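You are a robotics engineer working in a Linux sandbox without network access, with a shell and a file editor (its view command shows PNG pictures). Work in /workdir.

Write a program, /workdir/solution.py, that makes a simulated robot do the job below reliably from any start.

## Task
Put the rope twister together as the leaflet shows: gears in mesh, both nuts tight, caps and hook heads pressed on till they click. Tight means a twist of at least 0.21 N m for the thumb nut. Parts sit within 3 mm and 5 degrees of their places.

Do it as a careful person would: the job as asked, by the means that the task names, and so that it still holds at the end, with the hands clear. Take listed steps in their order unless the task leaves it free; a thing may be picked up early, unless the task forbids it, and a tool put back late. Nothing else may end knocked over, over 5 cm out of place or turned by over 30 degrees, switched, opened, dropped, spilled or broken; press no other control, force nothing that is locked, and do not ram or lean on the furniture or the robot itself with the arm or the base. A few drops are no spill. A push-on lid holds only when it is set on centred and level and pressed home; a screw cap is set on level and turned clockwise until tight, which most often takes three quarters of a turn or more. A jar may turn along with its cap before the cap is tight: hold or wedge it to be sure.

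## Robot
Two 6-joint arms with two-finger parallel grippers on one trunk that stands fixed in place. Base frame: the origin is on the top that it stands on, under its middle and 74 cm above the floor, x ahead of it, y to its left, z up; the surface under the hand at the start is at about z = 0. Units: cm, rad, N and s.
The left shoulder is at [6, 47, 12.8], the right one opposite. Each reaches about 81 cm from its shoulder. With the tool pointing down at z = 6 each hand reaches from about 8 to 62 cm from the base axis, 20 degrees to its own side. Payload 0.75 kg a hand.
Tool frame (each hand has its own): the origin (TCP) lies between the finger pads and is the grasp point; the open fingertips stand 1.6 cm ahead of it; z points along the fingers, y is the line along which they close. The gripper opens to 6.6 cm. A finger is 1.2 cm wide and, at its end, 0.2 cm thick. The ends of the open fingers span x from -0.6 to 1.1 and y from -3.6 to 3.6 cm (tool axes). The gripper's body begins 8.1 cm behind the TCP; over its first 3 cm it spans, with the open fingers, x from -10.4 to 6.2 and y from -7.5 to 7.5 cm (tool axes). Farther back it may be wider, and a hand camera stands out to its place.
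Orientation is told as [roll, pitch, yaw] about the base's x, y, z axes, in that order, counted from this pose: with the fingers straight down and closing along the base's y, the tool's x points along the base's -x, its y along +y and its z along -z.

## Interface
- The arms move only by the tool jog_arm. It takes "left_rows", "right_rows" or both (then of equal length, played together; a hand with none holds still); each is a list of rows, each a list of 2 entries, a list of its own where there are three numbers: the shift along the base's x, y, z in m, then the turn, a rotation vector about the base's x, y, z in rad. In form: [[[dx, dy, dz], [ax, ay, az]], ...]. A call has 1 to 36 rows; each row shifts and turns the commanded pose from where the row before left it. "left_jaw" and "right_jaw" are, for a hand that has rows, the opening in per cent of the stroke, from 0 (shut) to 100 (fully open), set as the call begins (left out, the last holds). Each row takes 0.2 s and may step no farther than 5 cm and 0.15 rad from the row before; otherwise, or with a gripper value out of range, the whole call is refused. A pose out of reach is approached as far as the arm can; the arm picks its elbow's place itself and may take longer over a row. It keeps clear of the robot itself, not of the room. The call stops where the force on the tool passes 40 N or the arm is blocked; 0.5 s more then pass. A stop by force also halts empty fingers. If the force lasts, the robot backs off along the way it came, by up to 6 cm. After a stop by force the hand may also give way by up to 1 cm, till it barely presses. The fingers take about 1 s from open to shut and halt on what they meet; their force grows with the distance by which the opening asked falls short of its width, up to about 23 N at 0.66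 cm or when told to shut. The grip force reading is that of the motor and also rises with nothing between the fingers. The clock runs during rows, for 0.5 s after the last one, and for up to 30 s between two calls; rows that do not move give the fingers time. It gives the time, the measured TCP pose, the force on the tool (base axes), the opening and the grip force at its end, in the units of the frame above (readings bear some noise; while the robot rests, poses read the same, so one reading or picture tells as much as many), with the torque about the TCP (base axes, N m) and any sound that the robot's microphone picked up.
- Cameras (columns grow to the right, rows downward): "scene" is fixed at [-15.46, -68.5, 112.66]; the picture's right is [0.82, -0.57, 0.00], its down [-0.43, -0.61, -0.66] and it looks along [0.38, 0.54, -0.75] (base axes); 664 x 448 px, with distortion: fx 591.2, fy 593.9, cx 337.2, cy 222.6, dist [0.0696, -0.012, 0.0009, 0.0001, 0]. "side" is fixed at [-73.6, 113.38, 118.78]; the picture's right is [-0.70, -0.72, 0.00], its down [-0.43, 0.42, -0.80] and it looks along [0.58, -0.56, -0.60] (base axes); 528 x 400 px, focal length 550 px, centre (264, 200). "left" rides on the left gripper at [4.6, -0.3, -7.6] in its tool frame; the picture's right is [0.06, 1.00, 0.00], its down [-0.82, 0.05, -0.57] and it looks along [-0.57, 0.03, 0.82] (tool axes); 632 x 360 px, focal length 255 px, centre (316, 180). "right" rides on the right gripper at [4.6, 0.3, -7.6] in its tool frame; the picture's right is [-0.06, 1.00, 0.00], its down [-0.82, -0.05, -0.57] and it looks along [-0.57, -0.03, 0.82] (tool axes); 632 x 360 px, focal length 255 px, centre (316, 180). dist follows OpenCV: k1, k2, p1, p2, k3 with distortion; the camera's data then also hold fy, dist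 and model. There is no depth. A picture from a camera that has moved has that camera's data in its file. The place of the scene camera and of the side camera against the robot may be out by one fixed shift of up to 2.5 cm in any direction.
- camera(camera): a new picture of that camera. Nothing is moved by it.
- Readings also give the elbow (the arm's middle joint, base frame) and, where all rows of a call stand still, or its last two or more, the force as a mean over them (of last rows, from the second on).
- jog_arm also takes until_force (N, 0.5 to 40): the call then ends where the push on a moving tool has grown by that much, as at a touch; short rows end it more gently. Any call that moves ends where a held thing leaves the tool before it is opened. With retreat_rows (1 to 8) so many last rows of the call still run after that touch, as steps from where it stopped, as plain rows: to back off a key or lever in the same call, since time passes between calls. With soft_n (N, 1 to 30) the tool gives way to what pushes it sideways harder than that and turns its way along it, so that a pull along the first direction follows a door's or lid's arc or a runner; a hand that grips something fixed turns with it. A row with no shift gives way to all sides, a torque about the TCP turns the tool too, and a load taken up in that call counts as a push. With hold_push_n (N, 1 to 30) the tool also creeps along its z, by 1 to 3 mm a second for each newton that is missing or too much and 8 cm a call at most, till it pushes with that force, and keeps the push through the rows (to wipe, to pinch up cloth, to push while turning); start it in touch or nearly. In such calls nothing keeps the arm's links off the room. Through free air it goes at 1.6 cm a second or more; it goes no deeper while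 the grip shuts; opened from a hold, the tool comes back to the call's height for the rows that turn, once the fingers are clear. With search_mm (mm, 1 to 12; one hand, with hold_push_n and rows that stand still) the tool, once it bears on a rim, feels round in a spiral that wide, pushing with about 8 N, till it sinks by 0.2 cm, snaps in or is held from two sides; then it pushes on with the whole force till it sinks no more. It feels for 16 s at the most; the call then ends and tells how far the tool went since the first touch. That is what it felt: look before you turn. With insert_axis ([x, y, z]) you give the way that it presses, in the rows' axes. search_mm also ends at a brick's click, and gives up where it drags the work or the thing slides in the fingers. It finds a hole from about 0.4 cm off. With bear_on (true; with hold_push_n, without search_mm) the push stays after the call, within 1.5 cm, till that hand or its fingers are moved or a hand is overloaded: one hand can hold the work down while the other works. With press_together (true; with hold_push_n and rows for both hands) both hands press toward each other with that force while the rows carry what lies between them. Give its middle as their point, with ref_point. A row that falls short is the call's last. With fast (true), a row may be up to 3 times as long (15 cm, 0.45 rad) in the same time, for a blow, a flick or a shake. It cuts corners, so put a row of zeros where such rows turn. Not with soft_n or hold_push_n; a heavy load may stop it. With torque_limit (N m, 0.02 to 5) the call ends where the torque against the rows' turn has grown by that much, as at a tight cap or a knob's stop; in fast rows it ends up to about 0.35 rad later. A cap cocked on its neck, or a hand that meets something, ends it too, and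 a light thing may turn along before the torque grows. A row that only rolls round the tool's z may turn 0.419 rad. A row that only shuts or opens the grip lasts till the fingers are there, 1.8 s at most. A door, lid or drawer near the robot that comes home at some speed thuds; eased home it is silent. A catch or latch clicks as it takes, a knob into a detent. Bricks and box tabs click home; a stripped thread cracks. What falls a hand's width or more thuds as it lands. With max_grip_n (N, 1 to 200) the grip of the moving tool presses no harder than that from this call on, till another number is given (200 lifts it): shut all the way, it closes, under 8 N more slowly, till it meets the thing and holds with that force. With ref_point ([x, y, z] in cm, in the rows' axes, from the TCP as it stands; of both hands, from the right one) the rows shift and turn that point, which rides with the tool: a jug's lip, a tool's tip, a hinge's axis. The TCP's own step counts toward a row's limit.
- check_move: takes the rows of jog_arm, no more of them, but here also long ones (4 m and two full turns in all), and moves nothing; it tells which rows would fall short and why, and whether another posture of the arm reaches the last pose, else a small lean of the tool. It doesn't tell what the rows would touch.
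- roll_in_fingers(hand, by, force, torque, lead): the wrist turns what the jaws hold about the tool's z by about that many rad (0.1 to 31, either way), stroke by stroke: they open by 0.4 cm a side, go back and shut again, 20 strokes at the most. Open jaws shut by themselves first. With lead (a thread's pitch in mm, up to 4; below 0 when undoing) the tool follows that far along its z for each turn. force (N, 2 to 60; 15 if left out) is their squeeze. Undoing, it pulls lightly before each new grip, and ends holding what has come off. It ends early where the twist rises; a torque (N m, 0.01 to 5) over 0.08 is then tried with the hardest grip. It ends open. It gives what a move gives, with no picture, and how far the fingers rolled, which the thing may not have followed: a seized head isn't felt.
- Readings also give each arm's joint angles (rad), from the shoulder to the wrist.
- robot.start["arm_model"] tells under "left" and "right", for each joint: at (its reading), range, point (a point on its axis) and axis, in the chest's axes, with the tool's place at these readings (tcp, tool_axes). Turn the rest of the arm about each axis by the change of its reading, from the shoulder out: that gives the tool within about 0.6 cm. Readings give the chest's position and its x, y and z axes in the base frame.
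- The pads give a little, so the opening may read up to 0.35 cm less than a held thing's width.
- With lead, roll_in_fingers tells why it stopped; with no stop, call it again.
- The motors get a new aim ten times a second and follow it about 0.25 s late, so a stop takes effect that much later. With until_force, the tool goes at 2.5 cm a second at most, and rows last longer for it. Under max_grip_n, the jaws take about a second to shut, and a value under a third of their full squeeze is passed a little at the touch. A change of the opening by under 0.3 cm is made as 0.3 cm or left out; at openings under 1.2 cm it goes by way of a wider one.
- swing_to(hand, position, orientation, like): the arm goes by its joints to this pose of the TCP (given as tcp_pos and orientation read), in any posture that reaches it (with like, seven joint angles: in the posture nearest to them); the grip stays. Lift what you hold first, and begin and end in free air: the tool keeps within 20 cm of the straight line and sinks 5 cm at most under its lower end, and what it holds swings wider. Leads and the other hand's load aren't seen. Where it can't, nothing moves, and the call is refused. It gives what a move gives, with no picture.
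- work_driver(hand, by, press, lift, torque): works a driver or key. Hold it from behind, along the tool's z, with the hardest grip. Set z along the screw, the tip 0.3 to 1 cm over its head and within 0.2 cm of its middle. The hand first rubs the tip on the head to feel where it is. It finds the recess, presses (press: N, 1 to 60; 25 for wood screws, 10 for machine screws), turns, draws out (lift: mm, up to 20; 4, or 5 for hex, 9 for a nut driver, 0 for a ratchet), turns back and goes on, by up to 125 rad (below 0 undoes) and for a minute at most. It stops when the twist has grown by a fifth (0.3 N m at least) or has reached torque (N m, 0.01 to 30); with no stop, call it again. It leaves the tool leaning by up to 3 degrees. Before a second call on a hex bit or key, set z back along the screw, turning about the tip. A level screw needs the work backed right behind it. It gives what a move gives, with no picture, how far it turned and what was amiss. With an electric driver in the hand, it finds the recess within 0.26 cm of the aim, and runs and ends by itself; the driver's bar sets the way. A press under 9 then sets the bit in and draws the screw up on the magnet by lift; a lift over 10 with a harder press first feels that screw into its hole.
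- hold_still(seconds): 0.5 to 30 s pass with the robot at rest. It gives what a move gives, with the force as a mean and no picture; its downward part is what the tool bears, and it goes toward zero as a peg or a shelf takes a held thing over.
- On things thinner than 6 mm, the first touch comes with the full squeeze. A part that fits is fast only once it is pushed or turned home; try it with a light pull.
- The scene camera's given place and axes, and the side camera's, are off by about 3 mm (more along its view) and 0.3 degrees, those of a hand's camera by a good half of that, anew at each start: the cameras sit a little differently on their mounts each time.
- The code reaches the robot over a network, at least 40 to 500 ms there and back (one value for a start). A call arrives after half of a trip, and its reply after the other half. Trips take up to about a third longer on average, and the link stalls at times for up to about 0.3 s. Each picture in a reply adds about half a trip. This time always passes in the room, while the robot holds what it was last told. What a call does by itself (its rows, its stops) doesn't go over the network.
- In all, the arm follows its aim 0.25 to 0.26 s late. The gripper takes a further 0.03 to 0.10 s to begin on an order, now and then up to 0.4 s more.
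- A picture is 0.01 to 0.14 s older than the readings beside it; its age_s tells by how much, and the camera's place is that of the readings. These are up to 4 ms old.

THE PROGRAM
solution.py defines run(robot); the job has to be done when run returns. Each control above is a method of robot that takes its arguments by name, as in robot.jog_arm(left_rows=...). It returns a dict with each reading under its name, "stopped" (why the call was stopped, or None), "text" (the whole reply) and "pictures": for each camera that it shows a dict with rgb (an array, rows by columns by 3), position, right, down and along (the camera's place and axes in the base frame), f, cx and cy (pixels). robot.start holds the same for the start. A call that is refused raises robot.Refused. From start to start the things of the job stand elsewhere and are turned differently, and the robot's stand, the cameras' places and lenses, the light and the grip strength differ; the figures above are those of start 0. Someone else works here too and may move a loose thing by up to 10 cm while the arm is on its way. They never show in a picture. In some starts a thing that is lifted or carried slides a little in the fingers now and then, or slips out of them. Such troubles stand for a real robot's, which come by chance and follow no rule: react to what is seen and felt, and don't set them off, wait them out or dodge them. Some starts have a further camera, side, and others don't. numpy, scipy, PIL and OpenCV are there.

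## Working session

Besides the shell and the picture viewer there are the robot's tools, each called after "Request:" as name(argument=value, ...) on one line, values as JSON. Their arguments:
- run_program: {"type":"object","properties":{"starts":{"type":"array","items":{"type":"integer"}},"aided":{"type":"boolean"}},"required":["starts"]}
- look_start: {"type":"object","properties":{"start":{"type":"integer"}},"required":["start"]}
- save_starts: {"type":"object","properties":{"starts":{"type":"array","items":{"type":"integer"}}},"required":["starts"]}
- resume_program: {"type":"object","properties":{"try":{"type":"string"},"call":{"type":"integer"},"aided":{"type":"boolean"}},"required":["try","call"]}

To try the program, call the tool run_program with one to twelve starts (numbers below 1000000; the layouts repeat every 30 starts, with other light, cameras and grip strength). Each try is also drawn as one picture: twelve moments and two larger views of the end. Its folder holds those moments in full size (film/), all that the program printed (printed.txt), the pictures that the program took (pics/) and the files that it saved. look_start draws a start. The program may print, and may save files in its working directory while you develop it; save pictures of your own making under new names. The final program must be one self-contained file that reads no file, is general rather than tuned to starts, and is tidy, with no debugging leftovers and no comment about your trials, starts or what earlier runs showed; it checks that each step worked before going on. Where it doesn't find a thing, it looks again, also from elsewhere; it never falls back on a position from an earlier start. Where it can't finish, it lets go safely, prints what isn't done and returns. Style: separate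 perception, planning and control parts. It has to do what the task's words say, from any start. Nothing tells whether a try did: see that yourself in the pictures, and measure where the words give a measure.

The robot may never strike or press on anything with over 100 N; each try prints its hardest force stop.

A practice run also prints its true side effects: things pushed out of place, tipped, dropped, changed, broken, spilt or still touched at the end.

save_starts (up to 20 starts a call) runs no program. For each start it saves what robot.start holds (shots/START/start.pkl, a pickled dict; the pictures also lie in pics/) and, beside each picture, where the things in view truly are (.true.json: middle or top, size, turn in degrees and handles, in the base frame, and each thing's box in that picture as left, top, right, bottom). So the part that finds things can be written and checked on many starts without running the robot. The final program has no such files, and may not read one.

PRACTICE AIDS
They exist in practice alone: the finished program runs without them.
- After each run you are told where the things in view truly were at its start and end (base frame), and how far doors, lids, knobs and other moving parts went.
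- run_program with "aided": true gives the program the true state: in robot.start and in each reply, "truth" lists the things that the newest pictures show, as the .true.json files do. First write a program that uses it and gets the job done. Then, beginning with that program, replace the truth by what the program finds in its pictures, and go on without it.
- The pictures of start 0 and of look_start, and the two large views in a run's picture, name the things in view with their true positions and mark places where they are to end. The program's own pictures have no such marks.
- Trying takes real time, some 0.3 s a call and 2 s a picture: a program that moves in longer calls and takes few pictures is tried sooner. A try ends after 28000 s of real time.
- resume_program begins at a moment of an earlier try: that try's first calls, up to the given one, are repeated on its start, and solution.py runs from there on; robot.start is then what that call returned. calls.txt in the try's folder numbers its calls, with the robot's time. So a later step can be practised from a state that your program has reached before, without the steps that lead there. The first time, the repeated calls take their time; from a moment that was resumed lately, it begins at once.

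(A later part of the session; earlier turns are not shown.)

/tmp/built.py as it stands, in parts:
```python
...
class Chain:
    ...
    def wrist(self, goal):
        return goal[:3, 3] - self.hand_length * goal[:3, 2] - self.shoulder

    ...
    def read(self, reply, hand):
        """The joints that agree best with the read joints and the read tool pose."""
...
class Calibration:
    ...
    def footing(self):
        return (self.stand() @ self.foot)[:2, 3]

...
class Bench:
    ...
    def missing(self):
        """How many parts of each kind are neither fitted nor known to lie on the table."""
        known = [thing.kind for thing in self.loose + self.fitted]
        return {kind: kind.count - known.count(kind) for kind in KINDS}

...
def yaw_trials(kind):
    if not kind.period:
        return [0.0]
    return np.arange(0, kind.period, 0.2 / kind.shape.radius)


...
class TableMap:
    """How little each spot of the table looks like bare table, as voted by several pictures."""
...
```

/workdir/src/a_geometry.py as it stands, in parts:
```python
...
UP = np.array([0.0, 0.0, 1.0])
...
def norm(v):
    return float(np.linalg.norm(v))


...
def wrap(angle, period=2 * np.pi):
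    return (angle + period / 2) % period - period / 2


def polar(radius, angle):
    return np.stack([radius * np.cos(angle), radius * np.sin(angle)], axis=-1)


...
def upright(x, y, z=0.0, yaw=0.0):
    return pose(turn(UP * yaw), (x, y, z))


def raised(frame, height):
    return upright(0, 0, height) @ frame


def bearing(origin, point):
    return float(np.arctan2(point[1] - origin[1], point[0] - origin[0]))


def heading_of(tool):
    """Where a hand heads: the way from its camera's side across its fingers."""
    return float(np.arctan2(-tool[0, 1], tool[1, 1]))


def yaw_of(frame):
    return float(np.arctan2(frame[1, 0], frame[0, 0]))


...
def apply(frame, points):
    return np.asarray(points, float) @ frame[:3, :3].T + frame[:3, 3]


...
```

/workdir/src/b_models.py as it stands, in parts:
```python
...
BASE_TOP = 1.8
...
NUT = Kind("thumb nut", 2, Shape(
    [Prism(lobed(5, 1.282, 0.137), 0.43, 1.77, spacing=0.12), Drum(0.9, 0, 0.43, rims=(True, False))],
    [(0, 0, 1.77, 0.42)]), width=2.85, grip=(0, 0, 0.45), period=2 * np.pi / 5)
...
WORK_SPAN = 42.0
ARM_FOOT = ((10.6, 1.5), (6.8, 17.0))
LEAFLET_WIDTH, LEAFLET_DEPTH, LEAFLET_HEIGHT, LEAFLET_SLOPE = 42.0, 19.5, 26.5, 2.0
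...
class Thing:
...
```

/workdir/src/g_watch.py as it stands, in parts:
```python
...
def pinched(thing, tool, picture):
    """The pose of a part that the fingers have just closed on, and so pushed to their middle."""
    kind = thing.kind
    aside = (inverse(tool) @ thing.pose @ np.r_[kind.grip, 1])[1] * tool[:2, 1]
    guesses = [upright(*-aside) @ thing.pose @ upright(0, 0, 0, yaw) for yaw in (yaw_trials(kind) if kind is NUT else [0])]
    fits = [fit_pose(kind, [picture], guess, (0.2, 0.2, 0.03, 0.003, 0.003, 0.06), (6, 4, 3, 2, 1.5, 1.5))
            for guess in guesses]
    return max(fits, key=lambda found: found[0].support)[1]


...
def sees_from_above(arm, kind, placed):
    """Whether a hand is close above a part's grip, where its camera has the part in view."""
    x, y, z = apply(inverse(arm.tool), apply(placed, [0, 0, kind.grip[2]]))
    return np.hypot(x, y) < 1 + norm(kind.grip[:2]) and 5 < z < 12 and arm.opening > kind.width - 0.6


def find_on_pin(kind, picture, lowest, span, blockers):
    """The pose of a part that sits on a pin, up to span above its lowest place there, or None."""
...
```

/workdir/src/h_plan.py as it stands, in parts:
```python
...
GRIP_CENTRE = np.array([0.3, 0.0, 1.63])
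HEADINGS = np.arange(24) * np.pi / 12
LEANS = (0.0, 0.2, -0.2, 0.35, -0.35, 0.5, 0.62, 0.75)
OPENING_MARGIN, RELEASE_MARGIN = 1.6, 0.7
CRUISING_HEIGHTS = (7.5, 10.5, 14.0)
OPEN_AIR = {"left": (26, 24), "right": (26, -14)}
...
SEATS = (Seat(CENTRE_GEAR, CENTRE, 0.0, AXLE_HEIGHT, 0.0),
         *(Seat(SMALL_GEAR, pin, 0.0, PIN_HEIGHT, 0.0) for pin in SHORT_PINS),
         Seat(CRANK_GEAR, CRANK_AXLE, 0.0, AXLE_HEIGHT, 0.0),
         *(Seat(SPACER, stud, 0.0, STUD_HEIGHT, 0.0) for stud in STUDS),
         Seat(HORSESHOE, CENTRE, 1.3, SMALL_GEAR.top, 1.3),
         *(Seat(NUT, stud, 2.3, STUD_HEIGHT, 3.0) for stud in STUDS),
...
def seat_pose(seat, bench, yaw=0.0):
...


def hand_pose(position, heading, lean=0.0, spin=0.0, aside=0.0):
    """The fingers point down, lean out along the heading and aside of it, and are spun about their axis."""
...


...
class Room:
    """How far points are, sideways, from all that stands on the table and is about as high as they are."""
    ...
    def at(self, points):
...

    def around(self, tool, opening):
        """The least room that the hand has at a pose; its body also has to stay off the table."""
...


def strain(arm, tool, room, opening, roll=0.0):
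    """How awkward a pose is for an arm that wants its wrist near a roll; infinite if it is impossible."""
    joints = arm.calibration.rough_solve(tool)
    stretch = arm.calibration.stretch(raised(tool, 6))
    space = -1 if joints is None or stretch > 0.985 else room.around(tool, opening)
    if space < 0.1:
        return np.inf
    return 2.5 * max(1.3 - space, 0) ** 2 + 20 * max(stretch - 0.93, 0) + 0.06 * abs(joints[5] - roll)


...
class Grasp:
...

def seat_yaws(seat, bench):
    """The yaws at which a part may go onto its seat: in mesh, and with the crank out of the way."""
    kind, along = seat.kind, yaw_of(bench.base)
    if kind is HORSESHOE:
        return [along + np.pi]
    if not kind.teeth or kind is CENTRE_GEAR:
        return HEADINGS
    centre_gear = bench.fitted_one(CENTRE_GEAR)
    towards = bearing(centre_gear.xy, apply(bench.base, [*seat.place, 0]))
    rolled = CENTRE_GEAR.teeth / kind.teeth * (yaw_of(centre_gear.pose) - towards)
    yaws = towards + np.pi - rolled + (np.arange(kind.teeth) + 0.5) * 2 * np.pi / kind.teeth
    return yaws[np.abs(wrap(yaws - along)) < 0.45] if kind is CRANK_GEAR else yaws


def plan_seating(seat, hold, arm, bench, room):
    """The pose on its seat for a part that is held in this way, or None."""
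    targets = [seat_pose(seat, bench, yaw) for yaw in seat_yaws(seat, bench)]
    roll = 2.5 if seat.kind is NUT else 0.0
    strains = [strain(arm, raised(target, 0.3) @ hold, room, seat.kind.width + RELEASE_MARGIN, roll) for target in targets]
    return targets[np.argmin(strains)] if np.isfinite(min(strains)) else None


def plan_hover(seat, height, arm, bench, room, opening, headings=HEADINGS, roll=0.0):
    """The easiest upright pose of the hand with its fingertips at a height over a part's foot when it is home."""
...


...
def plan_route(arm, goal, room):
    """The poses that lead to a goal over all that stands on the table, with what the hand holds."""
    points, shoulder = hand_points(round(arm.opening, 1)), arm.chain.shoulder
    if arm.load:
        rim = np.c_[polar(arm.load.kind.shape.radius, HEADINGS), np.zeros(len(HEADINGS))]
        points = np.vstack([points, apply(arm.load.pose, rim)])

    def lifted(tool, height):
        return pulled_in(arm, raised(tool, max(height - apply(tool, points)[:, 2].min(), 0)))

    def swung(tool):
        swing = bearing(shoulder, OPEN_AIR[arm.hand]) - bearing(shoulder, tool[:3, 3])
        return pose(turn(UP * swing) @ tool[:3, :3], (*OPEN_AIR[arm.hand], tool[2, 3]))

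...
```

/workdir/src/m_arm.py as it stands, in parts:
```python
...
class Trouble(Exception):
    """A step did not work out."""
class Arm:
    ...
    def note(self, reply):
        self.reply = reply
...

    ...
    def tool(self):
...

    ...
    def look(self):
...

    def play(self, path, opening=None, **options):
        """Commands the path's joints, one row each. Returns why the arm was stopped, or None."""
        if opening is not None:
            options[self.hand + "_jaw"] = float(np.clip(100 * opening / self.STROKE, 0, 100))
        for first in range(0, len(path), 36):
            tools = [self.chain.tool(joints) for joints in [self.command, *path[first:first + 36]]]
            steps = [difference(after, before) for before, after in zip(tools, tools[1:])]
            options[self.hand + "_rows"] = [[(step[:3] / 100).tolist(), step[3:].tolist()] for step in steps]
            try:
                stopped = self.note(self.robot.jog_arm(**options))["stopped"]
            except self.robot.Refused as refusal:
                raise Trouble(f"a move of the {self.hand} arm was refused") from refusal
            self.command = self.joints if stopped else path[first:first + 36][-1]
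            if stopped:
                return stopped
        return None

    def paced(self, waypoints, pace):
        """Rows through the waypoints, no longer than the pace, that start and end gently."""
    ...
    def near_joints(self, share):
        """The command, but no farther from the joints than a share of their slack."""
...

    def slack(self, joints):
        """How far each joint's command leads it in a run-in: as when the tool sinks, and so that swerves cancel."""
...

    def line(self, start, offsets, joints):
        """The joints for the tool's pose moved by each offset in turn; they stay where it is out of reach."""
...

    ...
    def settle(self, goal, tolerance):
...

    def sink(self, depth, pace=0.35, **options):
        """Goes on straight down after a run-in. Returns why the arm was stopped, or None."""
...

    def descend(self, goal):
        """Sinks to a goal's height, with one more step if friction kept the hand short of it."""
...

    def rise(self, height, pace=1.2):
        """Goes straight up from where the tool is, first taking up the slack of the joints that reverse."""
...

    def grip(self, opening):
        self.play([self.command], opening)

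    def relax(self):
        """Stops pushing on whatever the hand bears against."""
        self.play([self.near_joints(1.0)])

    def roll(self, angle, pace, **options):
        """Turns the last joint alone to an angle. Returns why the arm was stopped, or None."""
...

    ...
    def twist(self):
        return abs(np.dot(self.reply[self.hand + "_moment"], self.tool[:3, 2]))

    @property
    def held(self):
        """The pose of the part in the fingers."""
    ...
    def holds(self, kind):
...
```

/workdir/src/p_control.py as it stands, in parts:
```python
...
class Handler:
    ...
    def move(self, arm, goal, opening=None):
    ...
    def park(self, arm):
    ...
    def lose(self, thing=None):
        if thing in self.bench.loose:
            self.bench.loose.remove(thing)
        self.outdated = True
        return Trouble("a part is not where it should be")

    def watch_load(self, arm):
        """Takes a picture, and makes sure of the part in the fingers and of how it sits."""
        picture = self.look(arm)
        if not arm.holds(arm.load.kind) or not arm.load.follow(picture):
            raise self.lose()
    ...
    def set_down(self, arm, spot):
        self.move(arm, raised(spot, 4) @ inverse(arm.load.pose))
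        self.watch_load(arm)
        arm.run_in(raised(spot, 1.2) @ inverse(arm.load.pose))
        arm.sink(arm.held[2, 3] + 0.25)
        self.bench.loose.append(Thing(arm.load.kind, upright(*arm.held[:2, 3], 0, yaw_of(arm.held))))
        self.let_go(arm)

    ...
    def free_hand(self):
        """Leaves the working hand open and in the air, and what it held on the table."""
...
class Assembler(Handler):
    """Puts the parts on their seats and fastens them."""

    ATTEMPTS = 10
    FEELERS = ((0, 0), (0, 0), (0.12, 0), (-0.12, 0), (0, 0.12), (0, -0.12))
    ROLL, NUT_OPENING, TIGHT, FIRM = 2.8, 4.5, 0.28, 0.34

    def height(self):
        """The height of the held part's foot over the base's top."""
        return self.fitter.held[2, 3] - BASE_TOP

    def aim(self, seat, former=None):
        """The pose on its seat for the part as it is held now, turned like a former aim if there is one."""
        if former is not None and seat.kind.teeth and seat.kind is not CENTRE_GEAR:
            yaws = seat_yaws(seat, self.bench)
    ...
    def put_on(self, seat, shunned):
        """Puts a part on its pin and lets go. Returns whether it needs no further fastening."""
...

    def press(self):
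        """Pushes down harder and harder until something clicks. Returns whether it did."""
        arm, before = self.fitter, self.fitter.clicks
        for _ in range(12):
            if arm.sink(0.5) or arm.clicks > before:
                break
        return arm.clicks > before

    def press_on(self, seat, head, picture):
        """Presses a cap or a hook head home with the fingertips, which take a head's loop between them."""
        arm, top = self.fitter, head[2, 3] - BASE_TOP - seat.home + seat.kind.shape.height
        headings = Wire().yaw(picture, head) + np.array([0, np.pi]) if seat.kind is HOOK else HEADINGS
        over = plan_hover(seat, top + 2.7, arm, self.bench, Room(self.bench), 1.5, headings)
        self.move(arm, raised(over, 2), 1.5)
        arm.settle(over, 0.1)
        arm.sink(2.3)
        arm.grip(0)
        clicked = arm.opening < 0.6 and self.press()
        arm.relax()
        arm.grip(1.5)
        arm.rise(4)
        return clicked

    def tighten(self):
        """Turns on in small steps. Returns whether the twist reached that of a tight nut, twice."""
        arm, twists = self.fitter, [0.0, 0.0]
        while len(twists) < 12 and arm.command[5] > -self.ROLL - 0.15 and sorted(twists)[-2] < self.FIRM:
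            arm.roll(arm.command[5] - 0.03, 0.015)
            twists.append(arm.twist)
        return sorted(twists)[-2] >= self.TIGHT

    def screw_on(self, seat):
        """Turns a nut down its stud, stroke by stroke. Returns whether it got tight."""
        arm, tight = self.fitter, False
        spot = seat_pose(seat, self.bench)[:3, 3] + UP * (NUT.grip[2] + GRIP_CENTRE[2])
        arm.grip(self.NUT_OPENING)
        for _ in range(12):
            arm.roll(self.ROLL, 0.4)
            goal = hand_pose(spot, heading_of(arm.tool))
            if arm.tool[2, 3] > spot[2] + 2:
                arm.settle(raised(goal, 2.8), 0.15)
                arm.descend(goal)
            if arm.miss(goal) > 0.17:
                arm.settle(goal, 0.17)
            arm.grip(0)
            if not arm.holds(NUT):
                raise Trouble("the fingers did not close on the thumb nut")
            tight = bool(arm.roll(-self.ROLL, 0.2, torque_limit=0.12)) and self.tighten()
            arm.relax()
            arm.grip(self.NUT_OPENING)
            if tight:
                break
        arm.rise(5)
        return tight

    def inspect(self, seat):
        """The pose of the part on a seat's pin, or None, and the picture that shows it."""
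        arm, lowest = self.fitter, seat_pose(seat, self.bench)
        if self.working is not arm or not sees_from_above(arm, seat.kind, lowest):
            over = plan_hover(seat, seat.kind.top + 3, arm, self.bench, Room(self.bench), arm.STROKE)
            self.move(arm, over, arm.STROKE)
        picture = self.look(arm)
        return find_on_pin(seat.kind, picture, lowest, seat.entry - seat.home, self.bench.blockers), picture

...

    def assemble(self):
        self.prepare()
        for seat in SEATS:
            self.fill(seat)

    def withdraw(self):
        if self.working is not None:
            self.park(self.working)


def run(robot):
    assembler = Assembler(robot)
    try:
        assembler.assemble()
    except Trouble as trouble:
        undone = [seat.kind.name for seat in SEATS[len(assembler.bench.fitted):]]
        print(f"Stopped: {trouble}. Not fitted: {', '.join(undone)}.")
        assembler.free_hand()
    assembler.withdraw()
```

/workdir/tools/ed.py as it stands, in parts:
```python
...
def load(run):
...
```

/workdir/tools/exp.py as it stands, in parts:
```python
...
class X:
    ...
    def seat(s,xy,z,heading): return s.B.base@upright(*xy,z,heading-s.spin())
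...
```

```bash
cd /workdir; cp -r src /tmp/src_026; python3 - <<'E'
import re
def sub(f,a,b,n=1):
    s=open('src/'+f).read(); assert s.count(a)>=1,(f,a); assert n!=1 or s.count(a)==1,(f,a,s.count(a)); open('src/'+f,'w').write(s.replace(a,b))
# planner
sub('h_plan.py','LEANS = (0.0, 0.2, -0.2, 0.35, -0.35, 0.5, 0.62, 0.75)','LEANS = (0.0, 0.2, -0.2, 0.35, -0.35, 0.5, -0.5, 0.62, -0.62, 0.75)')
sub('h_plan.py','''def strain(arm, tool, room, opening, roll=0.0):''','''def body_gap(arm, tool):
    """How far the fingers' carriage stays from the ball round the arm's foot that the robot keeps clear."""
    carriage = [[x, y, -4.3] for x in (-2.5, 2.5) for y in np.linspace(-6.3, 6.3, 7)]
    return np.linalg.norm(apply(tool, carriage) - (*arm.calibration.footing(), 4.7), axis=1).min() - 12.1


def strain(arm, tool, room, opening, roll=0.0):''')
sub('h_plan.py','''    space = -1 if joints is None or stretch > 0.985 else room.around(tool, opening)
''','''    space = -1 if joints is None or stretch > 0.985 else room.around(tool, opening)
    if stretch < 0.55:
        space = min(space, 2 * body_gap(arm, tool))
''')
sub('h_plan.py','''def seat_yaws(seat, bench):''','''def plan_escape(thing, arm, room):
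    """The shift that gets a part out from under the rim of an arm's foot before it is lifted."""
    outline = apply(thing.pose, [(*xy, 0) for solid in thing.kind.shape.solids for xy in solid.outline])
    away = outline[:, :2] - arm.calibration.footing()
    nearest = away[np.argmin(np.linalg.norm(away, axis=1))]
    if norm(nearest) > FOOT_RIM:
        return np.zeros(3)
    shifts = [np.r_[polar((FOOT_RIM + 0.5 - norm(nearest)) / np.cos(aside), bearing((0, 0), nearest) + aside), 0]
              for aside in (0, 0.4, -0.4, 0.8, -0.8)]
    return max(shifts, key=lambda shift: min(room.at(outline + shift).min(), 0.5))


def seat_yaws(seat, bench):''')
sub('h_plan.py','''        rim = np.c_[polar(arm.load.kind.shape.radius, HEADINGS), np.zeros(len(HEADINGS))]
''','''        radius = arm.load.kind.shape.radius
        rim = np.c_[polar(radius, HEADINGS), np.full(len(HEADINGS), -DROOP * radius)]
''')
sub('h_plan.py','CRUISING_HEIGHTS = (7.5, 10.5, 14.0)','CRUISING_HEIGHTS, DROOP = (7.5, 10.5, 14.0), 0.25')
sub('h_plan.py','''    strains = [strain(arm, raised(target, 0.3) @ hold, room, seat.kind.width + RELEASE_MARGIN, roll) for target in targets]''','''    opening = seat.kind.width + RELEASE_MARGIN
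    strains = [strain(arm, raised(target, 0.3) @ hold, room, opening, roll) for target in targets]''')
sub('b_models.py','ARM_FOOT = ((10.6, 1.5), (6.8, 17.0))','ARM_FOOT, FOOT_RIM = ((10.6, 1.5), (6.8, 17.0)), 11.8')
sub('g_watch.py','''    guesses = [upright(*-aside) @ thing.pose @ upright(0, 0, 0, yaw) for yaw in (yaw_trials(kind) if kind is NUT else [0])]
''','''    yaws = yaw_trials(kind) if kind is NUT else [0]
    guesses = [upright(*-aside) @ thing.pose @ upright(0, 0, 0, yaw) for yaw in yaws]
''')
# arm
sub('m_arm.py','''                stopped = self.note(self.robot.jog_arm(**options))["stopped"]
''','''                stopped = self.note(self.robot.jog_arm(**options))["stopped"]
''')
sub('m_arm.py','''            self.command = self.joints if stopped else path[first:first + 36][-1]
''','''            short = stopped or "out of reach" in self.reply["text"]
            self.command = self.joints if short else path[first:first + 36][-1]
''')
sub('m_arm.py','''    def grip(self, opening):''','''    def glide(self, shift):
        """Goes slowly sideways from where the tool is."""
        path = self.line(self.tool, np.linspace(0, 1, int(norm(shift) / 0.3) + 2)[:, None] * shift, self.joints)
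        if self.play(path + np.sign(path[-1] - path[0]) * np.abs(self.slack(self.joints))):
            raise Trouble(f"the {self.hand} arm was stopped as it moved aside")

    def grip(self, opening):''')
sub('m_arm.py','''        self.play([self.near_joints(1.0)])''','''        self.play(self.paced([self.near_joints(1.0)], 4.0))''')
sub('m_arm.py','''        return abs(np.dot(self.reply[self.hand + "_moment"], self.tool[:3, 2]))
''','''        """The torque with which the hand turns something clockwise."""
        return -np.dot(self.reply[self.hand + "_moment"], self.tool[:3, 2])

    @property
    def push(self):
        return -np.dot(self.reply[self.hand + "_force"], self.tool[:3, 2])
''')
# control
sub('p_control.py','''        self.bench.loose.remove(thing)
        arm.rise(4)
        return True
''','''        self.bench.loose.remove(thing)
        escape = plan_escape(thing, arm, Room(self.bench))
        if escape.any():
            arm.glide(escape)
        arm.rise(4)
        self.watch_load(arm)
        return True
''')
sub('p_control.py','''        arm.sink(arm.held[2, 3] + 0.25)
''','''        if arm.sink(arm.held[2, 3] + 0.25) or arm.held[2, 3] > 0.7:
            self.bench.bare &= np.linalg.norm(TableMap.XY - spot[:2, 3], axis=-1) > 6
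            self.outdated = True
            raise Trouble("something lies on the spot")
''')
s=open('src/p_control.py').read()
a=s.index('    def press(self):'); b=s.index('    def press_on(')
s=s[:a]+'''    def press(self):
        """Pushes down harder and harder until something clicks. Returns whether it did."""
        arm, before = self.fitter, self.fitter.clicks
        for _ in range(12):
            if arm.sink(0.5) or arm.clicks > before or arm.push > self.HARDEST_PUSH:
                break
        return arm.clicks > before

'''+s[b:]
a=s.index('    def tighten(self):'); b=s.index('    def assemble(')
s=s[:a]+'''    def tighten(self):
        """Turns on in small steps, over a lobe if the fingers slip. Returns whether the nut bore a tight twist."""
        arm, borne = self.fitter, 0.0
        last = max(arm.command[5] - 0.85, -self.ROLL - 0.1)
        while borne < self.FIRM and arm.command[5] > last:
            before = arm.twist
            if arm.roll(arm.command[5] - 0.04, 0.02):
                break
            borne = max(borne, (before + arm.twist) / 2)
        return borne >= self.TIGHT

    def screw_on(self, nut, stroke):
        """Turns a nut down its stud by one stroke of the wrist. Returns whether it is tight."""
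        arm = self.fitter
        arm.roll(self.ROLL - 0.2 * (stroke % 3), 0.4, opening=self.NUT_OPENING)
        goal = hand_pose(nut[:3, 3] + UP * (NUT.grip[2] + 0.15 + GRIP_CENTRE[2]), heading_of(arm.tool))
        arm.settle(raised(goal, 2), 0.15)
        if not arm.descend(goal):
            arm.grip(0)
        if not arm.holds(NUT):
            raise Trouble("the fingers did not close on the thumb nut")
        tight = bool(arm.roll(-self.ROLL, 0.2, torque_limit=0.12)) and self.tighten()
        arm.relax()
        arm.grip(self.NUT_OPENING)
        arm.rise(5)
        return tight

    def inspect(self, seat):
        """The pose of the part on a seat's pin, or None if three views show none, and the last picture."""
        arm, lowest = self.fitter, seat_pose(seat, self.bench)
        for view in range(3):
            if view or self.working is not arm or not sees_from_above(arm, seat.kind, lowest):
                headings = HEADINGS[np.abs(wrap(HEADINGS - heading_of(arm.tool) - 2)) < 0.7] if view else HEADINGS
                over = plan_hover(seat, seat.kind.top + 3, arm, self.bench, Room(self.bench), arm.STROKE, headings)
                self.move(arm, over, arm.STROKE)
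            picture = self.look(arm)
            seen = find_on_pin(seat.kind, picture, lowest, seat.entry - seat.home, self.bench.blockers)
            if seen is not None or not self.bench.missing()[seat.kind]:
                break
        return seen, picture

    def fill(self, seat):
        """Works on a seat until a picture shows its part home. A nut has to prove tight twice."""
        kind, seen, picture, shunned, troubles, proofs = seat.kind, None, None, [], [], 0
        for step in range(self.NUT_STEPS if kind is NUT else self.STEPS):
            try:
                if seen is None:
                    fast = self.put_on(seat, shunned)
                else:
                    fast = self.screw_on(seen, step) if kind is NUT else self.press_on(seat, seen, picture)
            except Trouble as trouble:
                fast = seat.rest == seat.home
                troubles.append(trouble)
                self.free_hand()
            proofs = proofs + 1 if fast else 0
            seen, picture = self.inspect(seat)
            if seen is None:
                self.outdated |= self.bench.missing()[kind] > 0
            elif proofs > (kind is NUT) and seen[2, 3] - BASE_TOP < seat.home + 0.33:
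                return self.bench.fitted.append(Thing(kind, seat_pose(seat, self.bench, yaw_of(seen))))
            elif seat.rest == seat.home or seen[2, 3] - BASE_TOP > seat.rest + 0.6:
                self.bench.loose.append(Thing(kind, seen))
                seen = None
            if len(troubles) >= self.STEPS:
                break
        raise Trouble(f"the {kind.name} would not go home" + (f" ({troubles[-1]})" if troubles else ""))

'''+s[b:]
s=s.replace('''    ATTEMPTS = 10
''','''    STEPS, NUT_STEPS = 10, 28
''').replace('''    ROLL, NUT_OPENING, TIGHT, FIRM = 2.8, 4.5, 0.28, 0.34
''','''    ROLL, NUT_OPENING, TIGHT, FIRM = 2.8, 4.5, 0.27, 0.33
    HARDEST_PUSH = 27.0
''')
a=s.index('    def withdraw(')
s=s[:a]+'''    def withdraw(self):
        """Puts down whatever is held and takes the working hand away."""
        for _ in range(3):
            with suppress(Trouble):
                if self.working is not None:
                    self.free_hand()
                    self.park(self.working)


def run(robot):
    assembler = Assembler(robot)
    try:
        assembler.assemble()
    except Trouble as trouble:
        undone = [seat.kind.name for seat in SEATS[len(assembler.bench.fitted):]]
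        print(f"Stopped: {trouble}. Not fitted: {', '.join(undone)}.")
    finally:
        assembler.withdraw()
'''
open('src/p_control.py','w').write(s)
E
sed -n 1,103p src/a_geometry.py | head -50; grep -n "def roll" -A4 src/m_arm.py
```

```text
"""Assembles the rope twister with the two arms, guided by the hand cameras.

Lengths are in cm, angles in rad, and poses are 4 x 4 matrices. The file has five parts:
geometry, the models of the things, perception, planning and control.
"""
import re
from dataclasses import dataclass
from functools import cached_property, lru_cache

import cv2
import numpy as np
from scipy.spatial.transform import Rotation

# ======================================================================================
# Geometry
# ======================================================================================

UP = np.array([0.0, 0.0, 1.0])
FINGERS_DOWN = np.diag([-1.0, 1.0, -1.0])


def norm(v):
    return float(np.linalg.norm(v))


def unit(v):
    return v / np.maximum(np.linalg.norm(v, axis=-1, keepdims=True), 1e-12)


def wrap(angle, period=2 * np.pi):
    return (angle + period / 2) % period - period / 2


def polar(radius, angle):
    return np.stack([radius * np.cos(angle), radius * np.sin(angle)], axis=-1)


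def turn(vector):
    """The rotation matrix of a rotation vector."""
    return cv2.Rodrigues(np.asarray(vector, float))[0]


def turn_vector(matrix):
    return Rotation.from_matrix(matrix).as_rotvec()


def pose(rotation, position):
    out = np.eye(4)
    out[:3, :3], out[:3, 3] = rotation, position
    return out
165:    def roll(self, angle, pace, **options):
166-        """Turns the last joint alone to an angle. Returns why the arm was stopped, or None."""
167-        angles = np.linspace(self.command[5], angle, int(abs(angle - self.command[5]) / pace) + 2)[1:]
168-        return self.play([np.r_[self.command[:5], a] for a in angles], **options)
169-
```

```bash
cd /workdir && ls src tools && wc -l src/*
```

```text
src:
a_geometry.py
b_models.py
c_edges.py
d_arm_model.py
e_bench.py
f_parts.py
g_watch.py
h_plan.py
m_arm.py
p_control.py

tools:
__pycache__
ba_plate.py
build.py
calib.py
core.py
cover.py
data.py
dbg.py
det0.py
det1.py
det2.py
det3.py
dev.py
ed.py
ev.py
exp.py
fingers.py
harness.py
ident.py
ident2.py
ident3.py
kin.py
last.sh
mont.py
plan0.py
prof.py
refit.py
shapefit.py
st.sh
tracing.py
truth.py
wire1.py
wirefit.py
  103 src/a_geometry.py
  232 src/b_models.py
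  220 src/c_edges.py
  208 src/d_arm_model.py
  129 src/e_bench.py
  127 src/f_parts.py
  112 src/g_watch.py
  304 src/h_plan.py
  185 src/m_arm.py
  372 src/p_control.py
 1992 total
```

```bash
cd /workdir && cat src/a_geometry.py src/b_models.py
```

```text
"""Assembles the rope twister with the two arms, guided by the hand cameras.

Lengths are in cm, angles in rad, and poses are 4 x 4 matrices. The file has five parts:
geometry, the models of the things, perception, planning and control.
"""
import re
from dataclasses import dataclass
from functools import cached_property, lru_cache

import cv2
import numpy as np
from scipy.spatial.transform import Rotation

# ======================================================================================
# Geometry
# ======================================================================================

UP = np.array([0.0, 0.0, 1.0])
FINGERS_DOWN = np.diag([-1.0, 1.0, -1.0])


def norm(v):
    return float(np.linalg.norm(v))


def unit(v):
    return v / np.maximum(np.linalg.norm(v, axis=-1, keepdims=True), 1e-12)


def wrap(angle, period=2 * np.pi):
    return (angle + period / 2) % period - period / 2


def polar(radius, angle):
    return np.stack([radius * np.cos(angle), radius * np.sin(angle)], axis=-1)


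def turn(vector):
    """The rotation matrix of a rotation vector."""
    return cv2.Rodrigues(np.asarray(vector, float))[0]


def turn_vector(matrix):
    return Rotation.from_matrix(matrix).as_rotvec()


def pose(rotation, position):
    out = np.eye(4)
    out[:3, :3], out[:3, 3] = rotation, position
    return out


def inverse(frame):
    return pose(frame[:3, :3].T, -frame[:3, :3].T @ frame[:3, 3])


def nudge(step):
    """The pose of a shift followed by a rotation vector."""
    return pose(turn(step[3:6]), step[:3])


def upright(x, y, z=0.0, yaw=0.0):
    return pose(turn(UP * yaw), (x, y, z))


def raised(frame, height):
    return upright(0, 0, height) @ frame


def bearing(origin, point):
    return float(np.arctan2(point[1] - origin[1], point[0] - origin[0]))


def heading_of(tool):
    """Where a hand heads: the way from its camera's side across its fingers."""
    return float(np.arctan2(-tool[0, 1], tool[1, 1]))


def yaw_of(frame):
    return float(np.arctan2(frame[1, 0], frame[0, 0]))


def tilt_of(frame):
    return float(np.arccos(np.clip(frame[2, 2], -1, 1)))


def apply(frame, points):
    return np.asarray(points, float) @ frame[:3, :3].T + frame[:3, 3]


def difference(goal, frame):
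    """The shift and the rotation vector, in the outer axes, from a frame to a goal."""
    return np.r_[goal[:3, 3] - frame[:3, 3], turn_vector(goal[:3, :3] @ frame[:3, :3].T)]


def signed_distance(mask):
    """How many cells each cell is from the edge of a mask, negative inside."""
    return cv2.distanceTransform(1 - mask, cv2.DIST_L2, 5) - cv2.distanceTransform(mask, cv2.DIST_L2, 5)


def jacobian(function, x, step=1e-5):
    value = function(x)
    return value, np.stack([(function(x + step * e) - value) / step for e in np.eye(len(x))], axis=1)


# ======================================================================================
# Models of the things
# ======================================================================================

class Prism:
    """An upright solid: a flat outline between two heights."""

    GRID = 0.04

    def __init__(self, outline, low, high, spacing=0.15, rims=(True, True)):
        self.low, self.high, self.rims = low, high, rims
        self.outline = np.asarray(outline, float)
        self.points, self.tangents = self._resample(spacing)
        self.corner = self.outline.min(axis=0) - 0.6
        size = np.ceil((self.outline.max(axis=0) + 0.6 - self.corner) / self.GRID).astype(int)
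        mask = np.zeros(size[::-1], np.uint8)
        cv2.fillPoly(mask, [np.round((self.outline - self.corner) / self.GRID * 16).astype(np.int32)], 1, shift=4)
        self.field = self.GRID * signed_distance(mask)

    def _resample(self, spacing):
        closed = np.vstack([self.outline, self.outline[:1]])
        run = np.r_[0, np.cumsum(np.linalg.norm(np.diff(closed, axis=0), axis=1))]
        count = int(run[-1] / spacing)
        at = (np.arange(count) + 0.5) * run[-1] / count

        def point(s):
            return np.stack([np.interp(s % run[-1], run, c) for c in closed.T], axis=1)
        chord = point(at + 0.4 * spacing) - point(at - 0.4 * spacing)
        straight = np.linalg.norm(chord, axis=1) > 0.76 * spacing
        return point(at)[straight], unit(chord[straight])

    def distance(self, xy):
        """The signed distance from the outline, negative inside."""
        cell = (xy - self.corner) / self.GRID
        held = np.clip(cell, 0, np.array(self.field.shape[::-1]) - 1)
        index = np.rint(held).astype(int)
        return self.field[index[..., 1], index[..., 0]] + self.GRID * np.linalg.norm(cell - held, axis=-1)

    def gap(self, start, end):
        """How near the flat segments from start to end come to the outline."""
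        share = np.linspace(0, 1, 10)[:, None, None]
        return self.distance(start + share * (end - start)).min(axis=0)

    def edges(self, eye):
        """Points and tangents of the edges that face the eye."""
        outward = np.c_[self.tangents[:, 1], -self.tangents[:, 0]]
        facing = np.sum(outward * (eye[:2] - self.points), axis=1) > 0
        keep = [facing & self.rims[0], np.full(len(facing), self.rims[1])]
        points = [np.c_[self.points[k], np.full(k.sum(), z)] for k, z in zip(keep, (self.low, self.high))]
        return np.vstack(points), np.vstack([np.c_[self.tangents[k], np.zeros(k.sum())] for k in keep])


class Drum(Prism):
    """An upright cylinder; its top rim may be chamfered."""

    def __init__(self, radius, low, high, centre=(0, 0), rims=(True, True), chamfer=0.0):
        self.low, self.high, self.rims = low, high, rims
        self.radius, self.centre, self.chamfer = radius, np.array(centre, float), chamfer
        angles = np.linspace(0, 2 * np.pi, max(14, int(radius * 42)), endpoint=False)
        self.outline = self.points = self.centre + polar(radius, angles)
        self.tangents = polar(1.0, angles + np.pi / 2)

    def distance(self, xy):
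        return np.linalg.norm(xy - self.centre, axis=-1) - self.radius

    def gap(self, start, end):
        run = end - start
        share = np.sum((self.centre - start) * run, axis=1) / np.maximum(np.sum(run * run, axis=1), 1e-12)
        return self.distance(start + np.clip(share, 0, 1)[:, None] * run)

    def edges(self, eye):
        points, tangents = super().edges(eye)
        away = eye[:2] - self.centre
        top = points[:, 2] == self.high
        if self.chamfer:
            radial = unit(points[top, :2] - self.centre)
            beyond = self.radius - radial @ away
            outer = (beyond > 0) & (beyond < eye[2] - self.high)
            points[top, 2] -= self.chamfer * outer
            points[top, :2] -= self.chamfer * radial * ~outer[:, None]
        length = self.high - self.chamfer - self.low
        if norm(away) > 2 * self.radius and length > 0.3:
            heights = self.low + np.arange(0.12, length - 0.08, 0.18)
            for side in (-1, 1):
                angle = np.arctan2(away[1], away[0]) + side * np.arccos(self.radius / norm(away))
                flank = np.tile(self.centre + polar(self.radius, angle), (len(heights), 1))
                points = np.vstack([points, np.c_[flank, heights]])
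                tangents = np.vstack([tangents, np.tile(UP * side, (len(heights), 1))])
        return points, tangents


class Shape:
    """A thing made of upright solids, with round marks (bores, screw heads) on their tops."""

    def __init__(self, solids, marks=()):
        self.solids = solids
        self.marks = [Drum(r, z, z, (x, y), rims=(False, True)) for x, y, z, r in marks]
        self.radius = max(np.linalg.norm(s.outline, axis=1).max() for s in solids)
        self.height = max(s.high for s in solids)
        self.levels = np.array([(s.low, s.high) for s in solids])
        self.boxes = np.array([(s.outline.min(axis=0), s.outline.max(axis=0)) for s in solids])

    def hides(self, points, eye, margin):
        """Which of the points lie behind this shape, grown by the margin, as seen from the eye."""
        hidden = np.zeros(len(points), bool)
        ray = eye - points
        rise = np.where(np.abs(ray[:, 2]) < 1e-6, 1e-6, ray[:, 2])
        levels = self.levels[..., None] + [[-margin], [margin]]
        shares = np.clip(np.sort((levels - points[:, 2]) / rise, axis=1), 0, 1)
        ends = points[:, :2] + shares[..., None] * ray[:, :2]
        near = (shares[:, 1] > shares[:, 0]) & np.all(
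            (ends.max(axis=1) > self.boxes[:, :1] - margin) & (ends.min(axis=1) < self.boxes[:, 1:] + margin), axis=2)
        for i in np.flatnonzero(near.any(axis=1)):
            hidden[near[i]] |= self.solids[i].gap(*ends[i][:, near[i]]) < margin
        return hidden

    def edges(self, eye):
        """Points, tangents and feature numbers of the edges that the eye sees."""
        found = [feature.edges(eye) for feature in self.solids + self.marks]
        points, tangents = np.vstack([f[0] for f in found]), np.vstack([f[1] for f in found])
        feature = np.repeat(np.arange(len(found)), [len(f[0]) for f in found])
        seen = ~self.hides(points, eye, -0.07)
        return points[seen], tangents[seen], feature[seen]


BASE_TOP = 1.8
PIN_CIRCLE = 5.2
CRANK_AXLE = np.array([6.8, 0.0])
SHORT_PINS = polar(PIN_CIRCLE, np.radians([60, 180, 300]))
STUDS = polar(PIN_CIRCLE, np.radians([120, 240]))
AXLE_HEIGHT, PIN_HEIGHT, STUD_HEIGHT = 4.4, 1.1, 3.3
BASE_OUTLINE = np.array([[-8.5, -8], [12.5, -8], [12.5, 8], [-8.5, 8]])

BASE = Shape(
    [Prism(BASE_OUTLINE, -1.6, 0, spacing=0.3)]
    + [Drum(0.4, 0, AXLE_HEIGHT, c, chamfer=0.1) for c in ((0, 0), CRANK_AXLE)]
    + [Drum(0.25, 0, PIN_HEIGHT, c, chamfer=0.1) for c in SHORT_PINS]
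    + [Drum(0.38, 0, STUD_HEIGHT, c, chamfer=0.08) for c in STUDS],
    [(x, y, 0.0, 0.43) for x in (-7.25, 11.25) for y in (-6.75, 6.75)])


def toothed(count, tip, root_width):
    """The outline of a gear of module 0.4, with a tooth on its x axis."""
    pitch = 0.2 * count
    flank = np.array([[np.sqrt((pitch - 0.5) ** 2 - root_width ** 2), root_width], [pitch, 0.255], [tip, 0.07]])
    tooth = np.vstack([flank * (1, -1), flank[::-1]])
    return np.vstack([tooth @ turn(UP * 2 * np.pi * k / count)[:2, :2].T for k in range(count)])


def lobed(count, radius, depth):
    angles = np.linspace(0, 2 * np.pi, 80, endpoint=False)
    return polar(radius + depth * np.cos(count * angles), angles)


def ring_sector(inner, outer, half_angle):
    angles = np.linspace(-half_angle, half_angle, 90)
    return np.vstack([polar(outer, angles), polar(inner, angles[::-1])])


@dataclass(frozen=True, eq=False)
class Kind:
    """A kind of part. It looks the same after a turn by its period (0: after any turn).

    The fingers close on it over its width, with their tips at the grip point. Its top is lighter
    and yellower than the table by amounts within the two ranges of its tone."""
    name: str
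    count: int
    shape: Shape
    width: float
    grip: tuple
    period: float = 0.0
    teeth: int = 0
    spike: Drum = None
    tone: tuple = ((-9, 9), (-9, 9))

    @cached_property
    def bulk(self):
        """The shape with what stands out of it but is too thin to fit."""
        return Shape(self.shape.solids + [self.spike] * bool(self.spike))

    @property
    def top(self):
        return self.bulk.height


CENTRE_GEAR = Kind("centre gear", 1, Shape(
    [Prism(toothed(18, 3.92, 0.305), 0.03, 1.18), Drum(1.185, 1.18, 3.4, chamfer=0.09)], [(0, 0, 3.4, 0.41)]),
    width=2.4, grip=(0, 0, 1.55), period=2 * np.pi / 18, teeth=18)
SMALL_GEAR = Kind("small gear", 3, Shape(
    [Prism(toothed(8, 1.94, 0.225), 0.03, 1.18, spacing=0.1), Drum(0.6, 1.18, 4.03, chamfer=0.15)]),
    width=1.2, grip=(0, 0, 1.7), period=2 * np.pi / 8, teeth=8)
CRANK_GEAR = Kind("crank gear", 1, Shape(
    [Prism(toothed(16, 3.54, 0.3), 0.04, 1.19), Drum(1.18, 1.19, 3.42, chamfer=0.09),
     Prism([[0.85, -0.78], [4.2, -0.78], [4.2, 0.78], [0.85, 0.78]], 2.53, 3.31),
     Drum(0.85, 3.31, 6.41, (3.49, 0), chamfer=0.3)], [(0, 0, 3.42, 0.415)]),
    width=2.4, grip=(0, 0, 1.55), period=2 * np.pi, teeth=16)
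SPACER = Kind("spacer", 2, Shape([Drum(0.895, 0, 1.22)], [(0, 0, 1.22, 0.455)]),
              width=1.8, grip=(0, 0, 0.35), tone=((-0.12, 9), (-9, 0.18)))
HORSESHOE = Kind("horseshoe plate", 1, Shape(
    [Prism(ring_sector(3.71, 6.73, 2.375), 0, 1.03, spacing=0.25)],
    [(*polar(PIN_CIRCLE, k * np.pi / 3), 1.03, 0.45 if k % 2 else 0.65) for k in range(-2, 3)]),
    width=3.0, grip=(PIN_CIRCLE, 0, 0.3), period=2 * np.pi)
NUT = Kind("thumb nut", 2, Shape(
    [Prism(lobed(5, 1.282, 0.137), 0.43, 1.77, spacing=0.12), Drum(0.9, 0, 0.43, rims=(True, False))],
    [(0, 0, 1.77, 0.42)]), width=2.85, grip=(0, 0, 0.45), period=2 * np.pi / 5)
CAP = Kind("axle cap", 2, Shape([Drum(0.875, 0, 1.5, chamfer=0.075)]),
           width=1.8, grip=(0, 0, 0.4), tone=((-9, -0.12), (-9, 0.18)))
HOOK = Kind("hook head", 3, Shape([Drum(1.0, 0, 2.05, chamfer=0.095)]),
            width=2.0, grip=(0, 0, 0.45), spike=Drum(0.85, 2.05, 4.1), tone=((-0.3, 9), (0.06, 9)))
KINDS = (CENTRE_GEAR, SMALL_GEAR, CRANK_GEAR, SPACER, HORSESHOE, NUT, CAP, HOOK)

TRUNK, TRUNK_SETBACK = ((5.3, 10.0), (3.2, 99.0)), np.array([6.0, 0.0])
WORK_SPAN = 42.0
ARM_FOOT, FOOT_RIM = ((10.6, 1.5), (6.8, 17.0)), 11.8
LEAFLET_WIDTH, LEAFLET_DEPTH, LEAFLET_HEIGHT, LEAFLET_SLOPE = 42.0, 19.5, 26.5, 2.0


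@dataclass(eq=False)
class Thing:
    kind: Kind
    pose: np.ndarray

    @property
    def xy(self):
        return self.pose[:2, 3]

    def covers(self, xy, margin=0.0):
        """Whether a spot lies under the thing, seen from above."""
        local = apply(inverse(self.pose), [*xy, 0])[:2]
        return min(solid.distance(local) for solid in self.kind.shape.solids) < margin
```

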